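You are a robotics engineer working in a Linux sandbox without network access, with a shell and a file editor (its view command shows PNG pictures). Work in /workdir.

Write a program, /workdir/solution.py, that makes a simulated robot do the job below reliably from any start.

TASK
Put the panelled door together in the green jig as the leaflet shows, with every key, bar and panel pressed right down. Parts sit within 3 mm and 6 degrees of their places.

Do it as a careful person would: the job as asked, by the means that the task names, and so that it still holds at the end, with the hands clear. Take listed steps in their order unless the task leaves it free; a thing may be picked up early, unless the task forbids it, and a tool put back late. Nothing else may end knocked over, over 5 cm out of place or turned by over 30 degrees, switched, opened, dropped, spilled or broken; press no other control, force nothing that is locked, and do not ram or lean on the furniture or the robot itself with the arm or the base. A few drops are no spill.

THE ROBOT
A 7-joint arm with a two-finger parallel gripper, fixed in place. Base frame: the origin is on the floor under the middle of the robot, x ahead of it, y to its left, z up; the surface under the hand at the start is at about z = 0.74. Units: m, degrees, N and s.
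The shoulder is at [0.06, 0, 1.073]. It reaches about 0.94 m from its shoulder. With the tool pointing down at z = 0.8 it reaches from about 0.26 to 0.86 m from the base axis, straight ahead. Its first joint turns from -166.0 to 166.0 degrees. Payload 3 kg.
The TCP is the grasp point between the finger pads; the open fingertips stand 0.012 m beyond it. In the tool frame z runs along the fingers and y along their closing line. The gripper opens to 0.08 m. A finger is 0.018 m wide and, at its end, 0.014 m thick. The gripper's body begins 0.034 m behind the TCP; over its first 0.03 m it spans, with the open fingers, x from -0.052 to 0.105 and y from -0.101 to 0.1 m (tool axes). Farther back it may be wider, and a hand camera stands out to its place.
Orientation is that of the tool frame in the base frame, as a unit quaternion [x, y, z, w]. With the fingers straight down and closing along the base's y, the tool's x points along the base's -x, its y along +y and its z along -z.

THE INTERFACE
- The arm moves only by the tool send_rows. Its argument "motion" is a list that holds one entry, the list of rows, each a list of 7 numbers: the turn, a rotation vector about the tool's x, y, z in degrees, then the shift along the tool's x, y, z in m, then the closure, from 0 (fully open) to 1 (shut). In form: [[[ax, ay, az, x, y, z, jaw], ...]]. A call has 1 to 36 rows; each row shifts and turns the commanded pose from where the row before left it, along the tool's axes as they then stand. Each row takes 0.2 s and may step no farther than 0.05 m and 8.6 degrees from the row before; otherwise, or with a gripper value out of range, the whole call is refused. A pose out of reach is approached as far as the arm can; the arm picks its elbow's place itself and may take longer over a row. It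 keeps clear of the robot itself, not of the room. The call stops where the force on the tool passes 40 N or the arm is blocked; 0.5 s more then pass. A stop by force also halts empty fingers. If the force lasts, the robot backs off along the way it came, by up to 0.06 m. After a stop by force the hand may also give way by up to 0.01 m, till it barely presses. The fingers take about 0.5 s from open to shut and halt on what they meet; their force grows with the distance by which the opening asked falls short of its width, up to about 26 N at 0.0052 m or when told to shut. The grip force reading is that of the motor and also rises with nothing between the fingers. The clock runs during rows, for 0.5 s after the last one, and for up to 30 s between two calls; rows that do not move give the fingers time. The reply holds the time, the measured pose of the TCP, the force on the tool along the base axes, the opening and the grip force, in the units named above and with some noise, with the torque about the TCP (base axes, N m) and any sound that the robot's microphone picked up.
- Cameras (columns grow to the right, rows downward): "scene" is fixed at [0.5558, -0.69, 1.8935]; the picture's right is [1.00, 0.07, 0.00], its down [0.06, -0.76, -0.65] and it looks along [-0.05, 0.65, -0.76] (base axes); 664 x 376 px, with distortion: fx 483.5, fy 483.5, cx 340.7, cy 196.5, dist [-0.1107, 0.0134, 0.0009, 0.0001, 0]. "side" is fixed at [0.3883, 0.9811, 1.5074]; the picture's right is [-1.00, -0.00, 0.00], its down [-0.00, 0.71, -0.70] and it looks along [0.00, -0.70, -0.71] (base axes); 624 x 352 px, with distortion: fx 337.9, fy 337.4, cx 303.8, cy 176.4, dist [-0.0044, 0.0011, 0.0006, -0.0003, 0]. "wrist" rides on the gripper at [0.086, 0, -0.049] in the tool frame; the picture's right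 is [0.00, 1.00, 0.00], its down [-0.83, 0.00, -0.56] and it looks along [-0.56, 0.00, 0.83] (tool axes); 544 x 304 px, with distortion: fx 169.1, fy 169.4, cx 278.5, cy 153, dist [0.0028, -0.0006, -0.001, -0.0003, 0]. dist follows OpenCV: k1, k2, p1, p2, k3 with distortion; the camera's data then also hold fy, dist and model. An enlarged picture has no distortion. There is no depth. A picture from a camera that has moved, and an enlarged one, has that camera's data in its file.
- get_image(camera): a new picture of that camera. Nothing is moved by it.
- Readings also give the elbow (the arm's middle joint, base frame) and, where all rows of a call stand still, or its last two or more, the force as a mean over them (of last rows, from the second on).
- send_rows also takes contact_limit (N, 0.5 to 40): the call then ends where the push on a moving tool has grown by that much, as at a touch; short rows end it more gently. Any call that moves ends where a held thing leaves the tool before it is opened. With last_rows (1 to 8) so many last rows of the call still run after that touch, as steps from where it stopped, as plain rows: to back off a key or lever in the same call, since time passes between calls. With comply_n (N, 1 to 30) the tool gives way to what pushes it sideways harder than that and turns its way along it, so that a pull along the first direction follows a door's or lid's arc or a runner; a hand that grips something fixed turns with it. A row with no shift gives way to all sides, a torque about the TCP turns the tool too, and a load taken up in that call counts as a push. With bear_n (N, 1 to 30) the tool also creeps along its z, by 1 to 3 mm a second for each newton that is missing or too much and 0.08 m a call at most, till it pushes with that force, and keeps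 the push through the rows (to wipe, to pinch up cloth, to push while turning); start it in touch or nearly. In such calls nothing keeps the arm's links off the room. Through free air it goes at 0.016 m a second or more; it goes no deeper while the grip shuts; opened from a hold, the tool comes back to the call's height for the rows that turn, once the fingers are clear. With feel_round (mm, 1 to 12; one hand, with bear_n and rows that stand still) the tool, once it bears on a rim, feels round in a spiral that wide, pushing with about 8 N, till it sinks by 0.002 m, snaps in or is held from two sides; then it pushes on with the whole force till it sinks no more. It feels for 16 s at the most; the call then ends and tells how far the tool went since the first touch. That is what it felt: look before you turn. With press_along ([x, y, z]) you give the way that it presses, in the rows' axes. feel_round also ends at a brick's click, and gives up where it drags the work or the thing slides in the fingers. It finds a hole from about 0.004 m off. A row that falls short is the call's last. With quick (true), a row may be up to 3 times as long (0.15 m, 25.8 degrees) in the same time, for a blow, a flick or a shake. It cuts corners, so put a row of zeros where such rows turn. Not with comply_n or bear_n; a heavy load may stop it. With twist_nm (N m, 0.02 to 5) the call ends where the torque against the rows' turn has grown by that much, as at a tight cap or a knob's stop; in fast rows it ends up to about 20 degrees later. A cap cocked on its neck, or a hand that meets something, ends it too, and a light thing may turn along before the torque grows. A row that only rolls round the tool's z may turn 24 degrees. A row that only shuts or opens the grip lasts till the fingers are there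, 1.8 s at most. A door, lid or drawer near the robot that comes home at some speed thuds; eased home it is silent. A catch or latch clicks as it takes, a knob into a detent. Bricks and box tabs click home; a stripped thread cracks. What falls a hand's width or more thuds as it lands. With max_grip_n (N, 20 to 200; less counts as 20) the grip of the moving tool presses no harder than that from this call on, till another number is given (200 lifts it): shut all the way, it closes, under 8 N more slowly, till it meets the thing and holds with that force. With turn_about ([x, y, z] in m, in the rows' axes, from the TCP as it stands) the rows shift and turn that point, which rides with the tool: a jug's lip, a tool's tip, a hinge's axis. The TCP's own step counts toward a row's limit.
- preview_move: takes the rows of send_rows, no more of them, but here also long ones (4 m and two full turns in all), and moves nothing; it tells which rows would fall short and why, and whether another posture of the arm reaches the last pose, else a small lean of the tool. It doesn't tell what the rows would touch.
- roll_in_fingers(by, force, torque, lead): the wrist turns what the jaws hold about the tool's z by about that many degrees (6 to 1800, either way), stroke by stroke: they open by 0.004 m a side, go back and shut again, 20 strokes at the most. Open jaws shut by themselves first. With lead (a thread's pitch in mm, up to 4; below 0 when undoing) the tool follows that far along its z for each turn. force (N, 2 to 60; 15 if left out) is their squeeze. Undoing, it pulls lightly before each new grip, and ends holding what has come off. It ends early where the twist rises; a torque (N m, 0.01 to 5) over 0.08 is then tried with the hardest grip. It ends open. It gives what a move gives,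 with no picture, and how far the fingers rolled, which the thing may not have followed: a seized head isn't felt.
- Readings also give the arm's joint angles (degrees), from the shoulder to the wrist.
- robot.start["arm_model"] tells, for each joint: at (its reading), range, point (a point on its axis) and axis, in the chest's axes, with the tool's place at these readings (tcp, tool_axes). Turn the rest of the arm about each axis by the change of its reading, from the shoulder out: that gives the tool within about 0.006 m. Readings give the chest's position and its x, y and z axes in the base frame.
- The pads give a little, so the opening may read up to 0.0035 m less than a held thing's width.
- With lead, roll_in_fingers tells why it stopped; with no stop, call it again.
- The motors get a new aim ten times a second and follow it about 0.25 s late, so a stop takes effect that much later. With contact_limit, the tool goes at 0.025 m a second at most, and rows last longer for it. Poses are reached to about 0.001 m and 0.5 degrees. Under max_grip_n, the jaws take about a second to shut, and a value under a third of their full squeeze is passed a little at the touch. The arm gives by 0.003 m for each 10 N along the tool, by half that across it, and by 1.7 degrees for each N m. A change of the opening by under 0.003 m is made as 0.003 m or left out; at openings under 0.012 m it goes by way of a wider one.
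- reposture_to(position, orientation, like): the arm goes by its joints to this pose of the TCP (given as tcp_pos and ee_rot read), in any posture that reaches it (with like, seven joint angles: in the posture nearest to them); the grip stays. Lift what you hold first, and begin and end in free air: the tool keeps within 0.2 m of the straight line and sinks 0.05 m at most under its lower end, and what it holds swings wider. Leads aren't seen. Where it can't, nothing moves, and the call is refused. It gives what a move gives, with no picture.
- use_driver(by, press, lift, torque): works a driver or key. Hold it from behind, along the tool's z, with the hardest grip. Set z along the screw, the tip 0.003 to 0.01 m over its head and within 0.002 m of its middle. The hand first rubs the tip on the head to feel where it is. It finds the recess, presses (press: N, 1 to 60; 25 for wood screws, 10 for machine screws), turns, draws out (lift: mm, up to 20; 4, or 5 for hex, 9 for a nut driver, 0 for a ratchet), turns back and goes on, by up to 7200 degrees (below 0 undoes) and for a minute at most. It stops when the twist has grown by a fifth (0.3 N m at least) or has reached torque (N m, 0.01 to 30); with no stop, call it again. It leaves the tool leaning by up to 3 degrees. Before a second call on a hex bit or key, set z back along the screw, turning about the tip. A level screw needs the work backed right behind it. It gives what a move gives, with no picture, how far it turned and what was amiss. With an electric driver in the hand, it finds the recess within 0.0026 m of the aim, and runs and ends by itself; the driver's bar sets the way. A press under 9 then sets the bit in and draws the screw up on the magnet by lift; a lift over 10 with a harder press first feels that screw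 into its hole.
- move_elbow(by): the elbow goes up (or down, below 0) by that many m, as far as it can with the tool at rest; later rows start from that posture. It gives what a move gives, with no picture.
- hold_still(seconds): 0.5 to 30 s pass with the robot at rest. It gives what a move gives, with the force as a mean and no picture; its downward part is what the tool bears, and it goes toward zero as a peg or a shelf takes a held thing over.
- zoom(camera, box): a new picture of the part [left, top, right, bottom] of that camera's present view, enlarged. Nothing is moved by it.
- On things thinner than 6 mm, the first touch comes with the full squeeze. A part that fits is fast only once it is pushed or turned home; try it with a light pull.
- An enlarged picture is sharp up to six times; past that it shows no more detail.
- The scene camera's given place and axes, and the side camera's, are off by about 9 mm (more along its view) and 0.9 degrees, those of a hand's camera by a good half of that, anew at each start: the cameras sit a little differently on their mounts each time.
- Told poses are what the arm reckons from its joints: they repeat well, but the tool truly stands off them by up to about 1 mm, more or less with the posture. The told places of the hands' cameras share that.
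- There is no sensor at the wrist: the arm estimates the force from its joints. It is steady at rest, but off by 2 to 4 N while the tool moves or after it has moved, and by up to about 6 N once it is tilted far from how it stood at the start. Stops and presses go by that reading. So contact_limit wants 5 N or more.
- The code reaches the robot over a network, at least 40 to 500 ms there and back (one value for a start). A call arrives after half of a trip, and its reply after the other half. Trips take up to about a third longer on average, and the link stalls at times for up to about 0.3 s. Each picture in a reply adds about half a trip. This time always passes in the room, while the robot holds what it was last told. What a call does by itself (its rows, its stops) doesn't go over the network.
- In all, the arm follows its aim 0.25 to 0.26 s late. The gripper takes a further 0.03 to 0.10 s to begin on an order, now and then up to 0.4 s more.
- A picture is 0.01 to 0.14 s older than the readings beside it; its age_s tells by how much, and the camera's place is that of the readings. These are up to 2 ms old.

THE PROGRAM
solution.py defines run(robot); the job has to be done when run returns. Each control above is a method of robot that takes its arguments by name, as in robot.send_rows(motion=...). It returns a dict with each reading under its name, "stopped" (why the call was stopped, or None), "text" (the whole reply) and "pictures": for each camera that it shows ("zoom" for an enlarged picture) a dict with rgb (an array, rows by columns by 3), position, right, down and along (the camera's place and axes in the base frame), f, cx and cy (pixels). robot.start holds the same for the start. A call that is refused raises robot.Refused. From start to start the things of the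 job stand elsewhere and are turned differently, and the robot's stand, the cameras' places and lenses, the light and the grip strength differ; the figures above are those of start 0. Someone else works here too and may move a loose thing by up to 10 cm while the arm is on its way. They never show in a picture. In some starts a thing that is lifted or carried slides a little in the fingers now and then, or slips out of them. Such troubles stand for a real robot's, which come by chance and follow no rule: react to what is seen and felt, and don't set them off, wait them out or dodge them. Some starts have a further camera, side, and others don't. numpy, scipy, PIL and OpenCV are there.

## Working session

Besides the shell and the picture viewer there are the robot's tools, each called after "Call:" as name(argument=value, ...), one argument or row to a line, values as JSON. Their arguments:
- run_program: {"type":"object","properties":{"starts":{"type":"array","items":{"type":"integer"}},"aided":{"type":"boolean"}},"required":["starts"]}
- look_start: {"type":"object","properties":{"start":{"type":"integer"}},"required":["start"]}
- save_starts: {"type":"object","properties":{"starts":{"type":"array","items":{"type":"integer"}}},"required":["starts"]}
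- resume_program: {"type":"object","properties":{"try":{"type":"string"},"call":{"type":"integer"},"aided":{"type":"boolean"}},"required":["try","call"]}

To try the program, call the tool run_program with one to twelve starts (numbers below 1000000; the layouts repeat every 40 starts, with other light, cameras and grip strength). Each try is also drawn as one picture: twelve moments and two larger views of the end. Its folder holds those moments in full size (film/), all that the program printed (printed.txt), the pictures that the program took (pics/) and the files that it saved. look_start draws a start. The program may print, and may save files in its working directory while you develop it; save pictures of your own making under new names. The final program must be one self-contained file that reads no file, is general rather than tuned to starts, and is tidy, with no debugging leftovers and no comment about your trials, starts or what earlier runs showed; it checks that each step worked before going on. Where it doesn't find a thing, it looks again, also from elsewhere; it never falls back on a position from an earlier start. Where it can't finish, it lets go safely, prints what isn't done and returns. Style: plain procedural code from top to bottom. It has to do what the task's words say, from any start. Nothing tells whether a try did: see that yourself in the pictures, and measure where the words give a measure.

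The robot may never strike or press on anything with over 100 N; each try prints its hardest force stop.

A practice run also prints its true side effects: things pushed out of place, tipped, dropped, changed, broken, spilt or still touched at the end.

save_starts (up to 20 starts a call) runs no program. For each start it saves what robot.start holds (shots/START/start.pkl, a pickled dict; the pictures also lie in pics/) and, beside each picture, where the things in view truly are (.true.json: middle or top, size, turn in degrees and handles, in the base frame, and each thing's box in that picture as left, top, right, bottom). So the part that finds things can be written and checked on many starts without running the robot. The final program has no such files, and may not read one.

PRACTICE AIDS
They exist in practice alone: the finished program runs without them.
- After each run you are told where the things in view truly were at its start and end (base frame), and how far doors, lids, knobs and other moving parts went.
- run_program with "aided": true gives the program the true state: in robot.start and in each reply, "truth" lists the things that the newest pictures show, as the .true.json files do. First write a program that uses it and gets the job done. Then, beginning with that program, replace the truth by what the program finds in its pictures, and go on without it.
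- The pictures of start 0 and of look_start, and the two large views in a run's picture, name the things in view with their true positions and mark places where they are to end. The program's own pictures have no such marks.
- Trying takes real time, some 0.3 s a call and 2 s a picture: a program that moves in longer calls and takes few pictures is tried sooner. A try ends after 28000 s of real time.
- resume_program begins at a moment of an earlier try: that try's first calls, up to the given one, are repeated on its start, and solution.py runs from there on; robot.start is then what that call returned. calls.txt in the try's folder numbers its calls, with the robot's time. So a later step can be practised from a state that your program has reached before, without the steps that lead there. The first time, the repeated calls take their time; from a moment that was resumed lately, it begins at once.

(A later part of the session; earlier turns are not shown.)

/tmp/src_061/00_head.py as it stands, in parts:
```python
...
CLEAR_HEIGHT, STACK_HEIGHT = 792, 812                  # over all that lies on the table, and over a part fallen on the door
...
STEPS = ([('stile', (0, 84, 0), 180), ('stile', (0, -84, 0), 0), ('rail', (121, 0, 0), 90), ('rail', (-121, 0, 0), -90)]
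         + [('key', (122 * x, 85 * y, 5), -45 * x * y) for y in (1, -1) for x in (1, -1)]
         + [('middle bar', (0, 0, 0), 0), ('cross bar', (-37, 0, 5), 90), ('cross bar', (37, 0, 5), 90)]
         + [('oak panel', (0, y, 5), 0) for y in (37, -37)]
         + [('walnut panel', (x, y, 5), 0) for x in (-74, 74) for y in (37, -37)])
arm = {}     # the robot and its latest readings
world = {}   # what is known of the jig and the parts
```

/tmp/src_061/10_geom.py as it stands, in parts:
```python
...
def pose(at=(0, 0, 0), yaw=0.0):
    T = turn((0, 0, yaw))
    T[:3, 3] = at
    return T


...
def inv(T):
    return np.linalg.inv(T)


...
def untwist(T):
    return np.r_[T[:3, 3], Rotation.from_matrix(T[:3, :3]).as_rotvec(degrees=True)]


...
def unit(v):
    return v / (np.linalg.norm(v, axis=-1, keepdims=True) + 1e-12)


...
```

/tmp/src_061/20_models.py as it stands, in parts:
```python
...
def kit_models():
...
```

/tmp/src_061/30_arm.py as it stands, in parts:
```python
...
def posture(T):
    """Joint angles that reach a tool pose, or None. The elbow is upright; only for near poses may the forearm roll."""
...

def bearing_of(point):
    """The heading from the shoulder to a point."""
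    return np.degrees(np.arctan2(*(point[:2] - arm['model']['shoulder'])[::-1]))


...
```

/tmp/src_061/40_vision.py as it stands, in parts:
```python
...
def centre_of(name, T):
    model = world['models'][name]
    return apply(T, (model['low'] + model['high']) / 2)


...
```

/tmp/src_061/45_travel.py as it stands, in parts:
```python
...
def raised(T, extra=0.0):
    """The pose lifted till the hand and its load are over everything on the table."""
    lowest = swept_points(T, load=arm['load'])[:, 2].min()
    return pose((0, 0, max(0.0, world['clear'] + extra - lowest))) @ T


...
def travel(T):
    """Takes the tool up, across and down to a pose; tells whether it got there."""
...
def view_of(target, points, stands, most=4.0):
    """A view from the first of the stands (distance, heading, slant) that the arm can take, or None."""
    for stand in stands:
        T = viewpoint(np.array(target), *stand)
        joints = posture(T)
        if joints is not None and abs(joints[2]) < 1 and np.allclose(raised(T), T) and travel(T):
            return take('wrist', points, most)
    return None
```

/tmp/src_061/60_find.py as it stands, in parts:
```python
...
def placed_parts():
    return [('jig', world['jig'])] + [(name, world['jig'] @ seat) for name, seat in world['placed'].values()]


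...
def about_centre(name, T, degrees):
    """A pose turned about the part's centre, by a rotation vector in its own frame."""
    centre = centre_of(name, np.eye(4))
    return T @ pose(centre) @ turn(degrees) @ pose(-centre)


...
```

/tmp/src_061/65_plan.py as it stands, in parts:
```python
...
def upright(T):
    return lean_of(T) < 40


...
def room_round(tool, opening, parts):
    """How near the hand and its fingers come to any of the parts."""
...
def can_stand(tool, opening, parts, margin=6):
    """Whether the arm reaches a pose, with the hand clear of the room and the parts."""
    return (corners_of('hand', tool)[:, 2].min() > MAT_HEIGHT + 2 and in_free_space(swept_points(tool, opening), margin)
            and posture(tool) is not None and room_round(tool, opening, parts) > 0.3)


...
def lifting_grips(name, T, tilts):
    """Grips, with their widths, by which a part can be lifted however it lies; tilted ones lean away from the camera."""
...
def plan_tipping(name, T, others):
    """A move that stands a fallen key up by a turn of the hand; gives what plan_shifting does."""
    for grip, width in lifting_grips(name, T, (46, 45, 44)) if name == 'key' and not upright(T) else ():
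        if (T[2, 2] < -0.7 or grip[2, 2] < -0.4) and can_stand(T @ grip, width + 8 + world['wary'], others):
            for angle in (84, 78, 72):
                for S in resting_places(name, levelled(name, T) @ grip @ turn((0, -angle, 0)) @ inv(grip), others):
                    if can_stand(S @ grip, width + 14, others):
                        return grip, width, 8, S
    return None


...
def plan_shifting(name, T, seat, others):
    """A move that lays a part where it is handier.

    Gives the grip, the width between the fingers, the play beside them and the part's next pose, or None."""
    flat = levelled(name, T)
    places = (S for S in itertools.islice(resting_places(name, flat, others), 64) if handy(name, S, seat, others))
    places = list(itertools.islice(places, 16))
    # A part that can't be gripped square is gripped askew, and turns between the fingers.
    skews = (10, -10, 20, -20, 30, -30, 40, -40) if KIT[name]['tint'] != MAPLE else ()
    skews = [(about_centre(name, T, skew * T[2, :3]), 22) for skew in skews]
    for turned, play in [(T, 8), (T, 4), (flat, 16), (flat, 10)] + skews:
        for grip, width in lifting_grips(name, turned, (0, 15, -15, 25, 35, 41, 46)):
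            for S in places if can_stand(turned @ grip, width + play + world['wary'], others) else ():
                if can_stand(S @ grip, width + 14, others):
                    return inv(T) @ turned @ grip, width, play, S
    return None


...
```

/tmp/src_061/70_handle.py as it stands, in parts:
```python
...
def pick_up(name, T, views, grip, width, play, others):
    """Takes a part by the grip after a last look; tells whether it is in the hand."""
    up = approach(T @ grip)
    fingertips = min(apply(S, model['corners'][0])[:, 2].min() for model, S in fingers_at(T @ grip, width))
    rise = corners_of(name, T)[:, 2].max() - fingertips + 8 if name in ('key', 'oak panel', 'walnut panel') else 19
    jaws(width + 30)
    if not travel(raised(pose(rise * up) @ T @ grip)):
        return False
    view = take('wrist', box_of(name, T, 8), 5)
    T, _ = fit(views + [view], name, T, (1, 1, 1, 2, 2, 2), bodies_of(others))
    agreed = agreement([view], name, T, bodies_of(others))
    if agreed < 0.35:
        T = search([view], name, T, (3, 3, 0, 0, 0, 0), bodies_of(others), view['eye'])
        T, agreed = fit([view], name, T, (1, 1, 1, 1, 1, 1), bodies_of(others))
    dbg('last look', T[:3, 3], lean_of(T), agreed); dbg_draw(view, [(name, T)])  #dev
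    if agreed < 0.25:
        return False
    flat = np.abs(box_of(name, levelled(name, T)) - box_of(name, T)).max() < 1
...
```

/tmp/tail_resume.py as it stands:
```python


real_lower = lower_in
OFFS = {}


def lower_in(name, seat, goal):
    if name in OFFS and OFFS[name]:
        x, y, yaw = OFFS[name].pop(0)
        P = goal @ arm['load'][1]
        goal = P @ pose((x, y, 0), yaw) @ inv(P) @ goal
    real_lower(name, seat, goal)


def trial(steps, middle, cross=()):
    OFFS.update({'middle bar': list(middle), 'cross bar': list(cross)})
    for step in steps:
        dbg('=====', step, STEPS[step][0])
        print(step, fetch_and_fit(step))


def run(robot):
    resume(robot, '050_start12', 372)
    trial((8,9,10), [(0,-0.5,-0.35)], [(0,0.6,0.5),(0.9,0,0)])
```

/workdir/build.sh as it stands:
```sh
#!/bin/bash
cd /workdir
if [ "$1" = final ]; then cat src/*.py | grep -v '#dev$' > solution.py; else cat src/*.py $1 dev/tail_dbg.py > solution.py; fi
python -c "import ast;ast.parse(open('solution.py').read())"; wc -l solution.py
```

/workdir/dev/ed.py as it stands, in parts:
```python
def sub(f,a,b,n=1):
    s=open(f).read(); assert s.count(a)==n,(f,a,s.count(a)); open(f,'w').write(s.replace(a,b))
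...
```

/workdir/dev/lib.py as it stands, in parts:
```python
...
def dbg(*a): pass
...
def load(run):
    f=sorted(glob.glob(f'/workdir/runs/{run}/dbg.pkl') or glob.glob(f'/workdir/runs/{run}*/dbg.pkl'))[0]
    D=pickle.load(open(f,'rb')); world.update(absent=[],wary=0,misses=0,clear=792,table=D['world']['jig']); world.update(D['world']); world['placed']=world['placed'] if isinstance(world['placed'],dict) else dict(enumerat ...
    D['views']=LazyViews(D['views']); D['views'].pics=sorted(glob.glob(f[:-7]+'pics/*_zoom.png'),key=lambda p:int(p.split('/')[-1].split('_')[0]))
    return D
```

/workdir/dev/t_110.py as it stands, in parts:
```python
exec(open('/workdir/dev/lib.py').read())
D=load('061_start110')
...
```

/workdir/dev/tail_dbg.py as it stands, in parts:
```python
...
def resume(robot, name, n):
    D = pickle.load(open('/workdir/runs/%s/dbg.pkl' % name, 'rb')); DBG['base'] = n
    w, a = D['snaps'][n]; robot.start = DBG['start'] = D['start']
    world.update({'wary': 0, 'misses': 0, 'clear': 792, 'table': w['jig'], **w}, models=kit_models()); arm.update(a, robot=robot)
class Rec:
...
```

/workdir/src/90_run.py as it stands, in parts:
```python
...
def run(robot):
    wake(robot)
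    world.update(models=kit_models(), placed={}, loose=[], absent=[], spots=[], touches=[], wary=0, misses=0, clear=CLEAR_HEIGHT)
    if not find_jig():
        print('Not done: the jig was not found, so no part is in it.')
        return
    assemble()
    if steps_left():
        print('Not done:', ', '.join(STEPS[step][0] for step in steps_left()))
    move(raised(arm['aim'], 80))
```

```bash
cd /workdir && export OMP_NUM_THREADS=1 && cat src/20_models.py && grep -n "^def " src/10_geom.py | tr '\n' ' ' && cat resume.sh && python - <<'EOF'
exec(open('dev/ed.py').read())
sub('src/65_plan.py','''            and posture(tool) is not None and room_round(tool, opening, parts) > 0.3)''',
'''            and all(np.abs(untwist(inv(T) @ tool)).max() > 12 for T in world['unreached'])
            and posture(tool) is not None and room_round(tool, opening, parts) > 0.3)''')
sub('src/65_plan.py','''        if (T[2, 2] < -0.7 or grip[2, 2] < -0.4) and can_stand(T @ grip, width + 8 + world['wary'], others):
''','''        if ((T[2, 2] < -0.7 or grip[2, 2] < -0.4) and can_stand(T @ grip, width + 8 + world['wary'], others)
                and easy_reach(raised(T @ grip))):
''')
sub('src/45_travel.py','''        joints = posture(T)
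        if joints is not None and abs(joints[2]) < 1 and np.allclose(raised(T), T) and travel(T):''','''        if easy_reach(T) and np.allclose(raised(T), T) and travel(T):''')
sub('src/30_arm.py','''def bearing_of(point):''','''def easy_reach(T):
    """Whether the arm reaches a tool pose with its elbow upright."""
    joints = posture(T)
    return joints is not None and abs(joints[2]) < 1


def bearing_of(point):''')
sub('src/70_handle.py','''    if not travel(raised(pose(rise * up) @ T @ grip)):
        return False
''','''    if not travel(raised(pose(rise * up) @ T @ grip)):
        world['unreached'].append(T @ grip)
        return False
''')
sub('src/90_run.py','''    world.update(models=kit_models(), placed={}, loose=[], absent=[], spots=[], touches=[], wary=0, misses=0, clear=CLEAR_HEIGHT)''',
'''    world.update(models=kit_models(), clear=CLEAR_HEIGHT, wary=0, misses=0,
                 placed={}, loose=[], absent=[], spots=[], touches=[], unreached=[])''')
sub('dev/lib.py',"misses=0,clear","unreached=[],misses=0,clear")
sub('dev/tail_dbg.py',"'misses': 0,","'misses': 0, 'unreached': [],")
EOF
python dev/t_110.py | tail -22
```

```text
# ---------------------------------------------------------------- the kit

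def frame_member(length, notches):
    """A mitred stile or rail. Its outer edge is at -y; the ledge and the notches are at +y."""
    h = length / 2
    pieces = [prism([(-h, -20), (h, -20), (h - 40, 20), (40 - h, 20)], 0, 5, foot=0.8),
              prism([(-h, -20), (h, -20), (h - 36, 16), (36 - h, 16)], 5, 18)]
    for x in notches:
        pieces = cut(pieces, block(x - 6.5, x + 6.5, 8.5, 30, 5, 30))
    for s in (1, -1):
        mouth = pose((s * (h - 19), -1, 0), -90 - 45 * s)
        outline = apply(mouth, [(-2, -4, 0), (12.5, -7.6, 0), (12.5, 7.6, 0), (-2, 4, 0)])
        pieces = cut(pieces, prism([tuple(p[:2]) for p in outline], 5, 30))
    return pieces


def kit_models():
    jig = [block(-160, 160, -123, 123, -12, 0)]
    for sx, sy in itertools.product((1, -1), repeat=2):
        jig += [block(sx * 96, sx * 157.4, sy * 104.4, sy * 120.4, 0, 9.1, 1.5),
                block(sx * 141.4, sx * 157.4, sy * 59, sy * 120.4, 0, 9.1, 1.5),
                block(sx * 70.6, sx * 100.6, sy * 33.5, sy * 63.5, 0, 4.2, 1.3)]
    middle = [block(-112, 112, -5.9, 5.9, 5, 18), block(-100.4, 100.4, -9.9, 9.9, 0, 5, foot=0.8)]
    for x in (-37, 37):
        middle = cut(middle, block(x - 6.5, x + 6.5, -9, 9, 11.3, 30))
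    key = [prism([(0, -4 * s), (12 * s, -7 * s), (12 * s, 7 * s), (0, 4 * s)], 0, 25, 1.0, foot=1.0)[:-2] for s in (1, -1)]
    panel = [block(-30.6, 30.6, -30.6, 30.6, 0, 8, 13.6, 3, 1.0), block(-17, 17, -17, 17, 8, 20, 1.5)]
    finger = [block(-9.5, 9.5, -0.5, 14, -10, 12), block(-11, 11, 1, 28, -45, -10)]
    return {'jig': solid(jig, 3.0),
            'leaflet': solid([block(-211, 211, 0, 300, -4.1, 0)], 6.0),
            'finger': solid(finger),
            'hand': solid([block(-52, 105, -101, 101, -64, -34), block(-60, 105, -101, 101, -200, -64)], 15.0),
            'stile': solid(frame_member(282, (-37, 37))),
            'rail': solid(frame_member(208, (0,))),
            'key': solid(key, 1.0),
            'middle bar': solid(middle),
            'cross bar': solid(cut([block(-75.2, 75.2, -5.8, 5.8, 0, 13.1, foot=0.7)], block(-6.5, 6.5, -9, 9, -5, 6.6))),
            'oak panel': solid(panel),
            'walnut panel': solid(panel)}
5:def pose(at=(0, 0, 0), yaw=0.0): 11:def turn(degrees): 17:def inv(T): 21:def apply(T, points): 25:def twist(v): 30:def untwist(T): 34:def yaw_of(T): 38:def lean_of(T): 42:def unit(v): 48:def plane(normal, point): 53:def prism(outline, z0, z1, bevel=0.0, rise=None, foot=0.0): 67:def block(x0, x1, y0, y1, z0, z1, bevel=0.0, rise=None, foot=0.0): 72:def piece_edges(planes): 85:def clip_lines(offset, slope): 92:def cut(pieces, hole): 106:def has_volume(planes): 110:def distance(model, points): 117:def inside(model, points, margin=0.0): 121:def solid(pieces, spacing=2.0): 152:def hidden(points, eye, bodies): #!/bin/bash
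# usage: resume.sh TRY CALL [python statement]
cd /workdir
printf "\n\ndef run(robot):\n    resume(robot, '$1', $2)\n    ${3:-assemble()}\n" > /tmp/tail_resume.py
./build.sh /tmp/tail_resume.py
390 zoom {'box': array([ 86,   0, 488, 225])} (np.int64(0), None)
391 reposture_to {'position': array([0.41, 0.22, 0.86]), 'like': array([ 32.07,   2.42,   0.  , 154.91,  -3.11,  20.92,  35.38]), 'orientation': array([ 0.  ,  1.  , -0.  ,  0.02])} (array([ 36.,   2.,  -4., 155.,  -3.,  21.,  35.]), None)
[[ -0.     0.71  -0.7  176.39]
 [  0.    -0.7   -0.71 275.67]
 [ -1.    -0.    -0.   752.57]
 [  0.     0.     0.     1.  ]] [167.61 266.77 752.54] 287.8433532274728
tip False
grip [ 56.47  24.38  20.16 145.24 145.   -14.12  63.77]
0 [167.68 266.7  804.1 ] [ 40.43  19.94  36.3  146.71 145.   -20.38  62.96]
12 [167.68 266.7  816.1 ] [ 34.09  19.03  42.75 147.02 145.   -22.44  62.77]
30 [167.68 266.7  834.1 ] [ 23.77  18.19  53.33 147.37 145.   -25.63  62.58]
70 [167.68 266.7  874.1 ] None
[[ -0.    -0.71   0.7  158.65]
 [  0.01   0.7    0.71 257.47]
 [ -1.     0.     0.   753.11]
 [  0.     0.     0.     1.  ]] [167.43 266.37 753.16] 287.404465360718
tip True
grip [ 61.34  23.72   0.   142.15  13.42  59.66   4.16]
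0 [173.72 272.5  807.33] [ 61.06  17.28   0.   143.67  12.61  64.48   5.33]
12 [173.72 272.5  819.33] [ 60.98  15.27   0.   144.01  12.37  66.12   5.7 ]
30 [173.72 272.5  837.33] [ 60.85  12.32   0.   144.41  12.06  68.62   6.21]
70 [173.72 272.5  877.33] [ 60.59   6.08   0.   144.64  11.45  74.53   7.39]
```

```bash
cd /workdir && export OMP_NUM_THREADS=1 && python - <<'EOF'
exec(open('dev/ed.py').read())
sub('src/65_plan.py','''        for grip, width in lifting_grips(name, turned, (0, 15, -15, 25, 35, 41, 46)):
''','''        grips = lifting_grips(name, turned, (0, 15, -15, 25, 35, 41, 46))
        for grip, width in sorted(grips, key=lambda g: not easy_reach(turned @ g[0])):
''')
EOF
time python dev/t_110.py | tail -22 | grep -A5 tip; cat > dev/t_plans.py <<'EOF'
exec(open('/workdir/dev/lib.py').read())
import re
for run in sys.argv[1:]:
    D=load(run); txt=open(f'/workdir/runs/{run}/dbg.txt').read(); out=run
    for m in list(re.finditer(r'^(\d+)\|v(\d+) plan (shift|None)',txt,re.M))[:5]:
        vn=int(m.group(2)); n=max(int(x) for x in re.findall(r'-- call (\d+)',txt[:m.start()]))
        world.update(D['snaps'][n][0]); arm.update(D['snaps'][n][1]); world['unreached']=[]
        name,T=[p for k,p in D['draws'] if k==vn][-1][0]
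        if name=='key' and world['spots'] and not upright(T):
            top=unit(centre_of(name,T)-np.mean(world['spots'],0)); T=T if T[:3,2]@(top+(0,0,2))>0 else about_centre(name,T,(180,0,0))
        seat=pose(*next(s for s in STEPS if s[0]==name)[1:]); others=placed_parts()+[p for p in world['loose'] if np.linalg.norm(centre_of(*p)-centre_of(name,T))>22]
        t=time.time(); p=plan_tipping(name,T,others); kind='tip'
        if p is None: p=plan_shifting(name,T,seat,others); kind='shift'
        out+=' | %s %s %s %.0fs'%(name[:4],kind if p else None,p and ('easy' if easy_reach(T@p[0]) else 'HARD'),time.time()-t)
    print(out,flush=True)
EOF
python dev/t_plans.py $(ls runs | grep '^061')
```

```text
tip False
grip [ 69.03  11.25   0.   164.12  18.8   19.3    5.09]
0 [167.69 266.7  806.15] [ 67.41   1.73   0.   166.06  12.8   26.68   9.86]
12 [167.69 266.7  818.15] [ 67.07  -1.21   0.   166.43  11.59  29.21  10.85]
30 [167.69 266.7  836.15] [ 66.65  -5.52   0.   166.78  10.16  33.12  12.06]
70 [167.69 266.7  876.15] [ 66.02 -14.45   0.   166.71   8.07  42.03  13.96]
--
tip True
grip [ 61.34  23.72   0.   142.15  13.42  59.66   4.16]
0 [173.72 272.5  807.33] [ 61.06  17.28   0.   143.67  12.61  64.48   5.33]
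12 [173.72 272.5  819.33] [ 60.98  15.27   0.   144.01  12.37  66.12   5.7 ]
30 [173.72 272.5  837.33] [ 60.85  12.32   0.   144.41  12.06  68.62   6.21]
70 [173.72 272.5  877.33] [ 60.59   6.08   0.   144.64  11.45  74.53   7.39]
061_start105 | key shift easy 0s | key tip easy 0s | oak  shift easy 3s | waln shift easy 5s
061_start106 | oak  shift easy 4s | waln shift easy 3s
061_start107 | waln shift easy 3s
061_start108 | key shift easy 0s | key shift easy 0s
061_start109 | stil None None 2s | oak  shift easy 4s | waln shift easy 3s | waln shift easy 4s
061_start110 | key shift easy 1s | key shift easy 1s | key tip easy 0s | key shift easy 0s | key shift easy 0s
061_start111 | key shift easy 0s | key tip easy 0s
061_start112
061_start114 | oak  shift easy 4s | waln shift easy 3s | waln shift easy 4s
061_start115 | oak  shift easy 4s | waln shift easy 3s
061_start116
061_start56 | key shift easy 0s | key tip easy 0s | key shift easy 1s | key tip easy 0s | waln shift easy 3s
real	0m1.282s
user	0m1.196s
sys	0m0.082s
```

```bash
cd /workdir && ./resume.sh 061_start110 366 'print(any(fetch_and_fit(7) for _ in range(7)))'
```

```text
1762 solution.py
```

Call:
resume_program(
  try="061_start110",
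  call=366,
  aided=true,
)

```text
start 110: the program ran to its end; ended at 680 s after 91 calls; force stops 0; side effects: none; picture: runs/062_start110/film.png
truly, at the start (base frame, m): long mitred stile middle [0.292, 0.557, 0.757], turned 52.0 degrees; short mitred rail middle [0.356, 0.414, 0.757], turned 41.0 degrees; short cross bar middle [0.718, -0.046, 0.754], turned 52.0 degrees; long mitred stile middle [0.279, 0.438, 0.757], turned 41.0 degrees; short mitred rail middle [0.4, 0.363, 0.757], turned 41.0 degrees; short cross bar middle [0.749, -0.07, 0.754], turned 52.0 degrees; long middle bar middle [0.696, -0.003, 0.757], turned 52.0 degrees; walnut panel middle [0.773, -0.216, 0.758], turned -38.0 degrees; walnut panel middle [0.865, -0.097, 0.758], turned -38.0 degrees; oak panel middle [0.819, -0.157, 0.758], turned -38.0 degrees; oak panel middle [0.864, 0.021, 0.758], turned -38.0 degrees; walnut panel middle [0.912, -0.038, 0.758], turned -38.0 degrees; walnut panel middle [0.71, -0.179, 0.758], turned -38.0 degrees; butterfly key middle [0.167, 0.267, 0.752], turned 45.0 degrees; butterfly key middle [0.259, 0.248, 0.76], turned -51.0 degrees; butterfly key middle [0.271, 0.313, 0.76], turned 116.0 degrees
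truly, at the end (base frame, m): long mitred stile middle [0.475, 0.135, 0.763], turned -45.0 degrees; short mitred rail middle [0.449, 0.281, 0.763], turned -135.0 degrees; short cross bar middle [0.718, -0.046, 0.754], turned 52.0 degrees; long mitred stile middle [0.594, 0.254, 0.763], turned 135.0 degrees; short mitred rail middle [0.62, 0.109, 0.763], turned 45.0 degrees; short cross bar middle [0.749, -0.07, 0.754], turned 52.0 degrees; long middle bar middle [0.696, -0.003, 0.757], turned 52.0 degrees; walnut panel middle [0.773, -0.216, 0.758], turned -38.0 degrees; walnut panel middle [0.865, -0.097, 0.758], turned -38.0 degrees; oak panel middle [0.819, -0.157, 0.758], turned -38.0 degrees; oak panel middle [0.864, 0.021, 0.758], turned -38.0 degrees; walnut panel middle [0.912, -0.038, 0.758], turned -38.0 degrees; walnut panel middle [0.71, -0.179, 0.758], turned -38.0 degrees; butterfly key middle [0.389, 0.221, 0.771], turned 90.0 degrees; butterfly key middle [0.681, 0.169, 0.771], turned -89.0 degrees; butterfly key middle [0.561, 0.049, 0.771], turned -179.0 degrees
True
real 428 s; cpu 17 s; MB 312 calls 91 placed 8
```

```bash
cd /workdir && ./build.sh && rm -rf /tmp/src_063 && cp -r src /tmp/src_063
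```

```text
1757 solution.py
```

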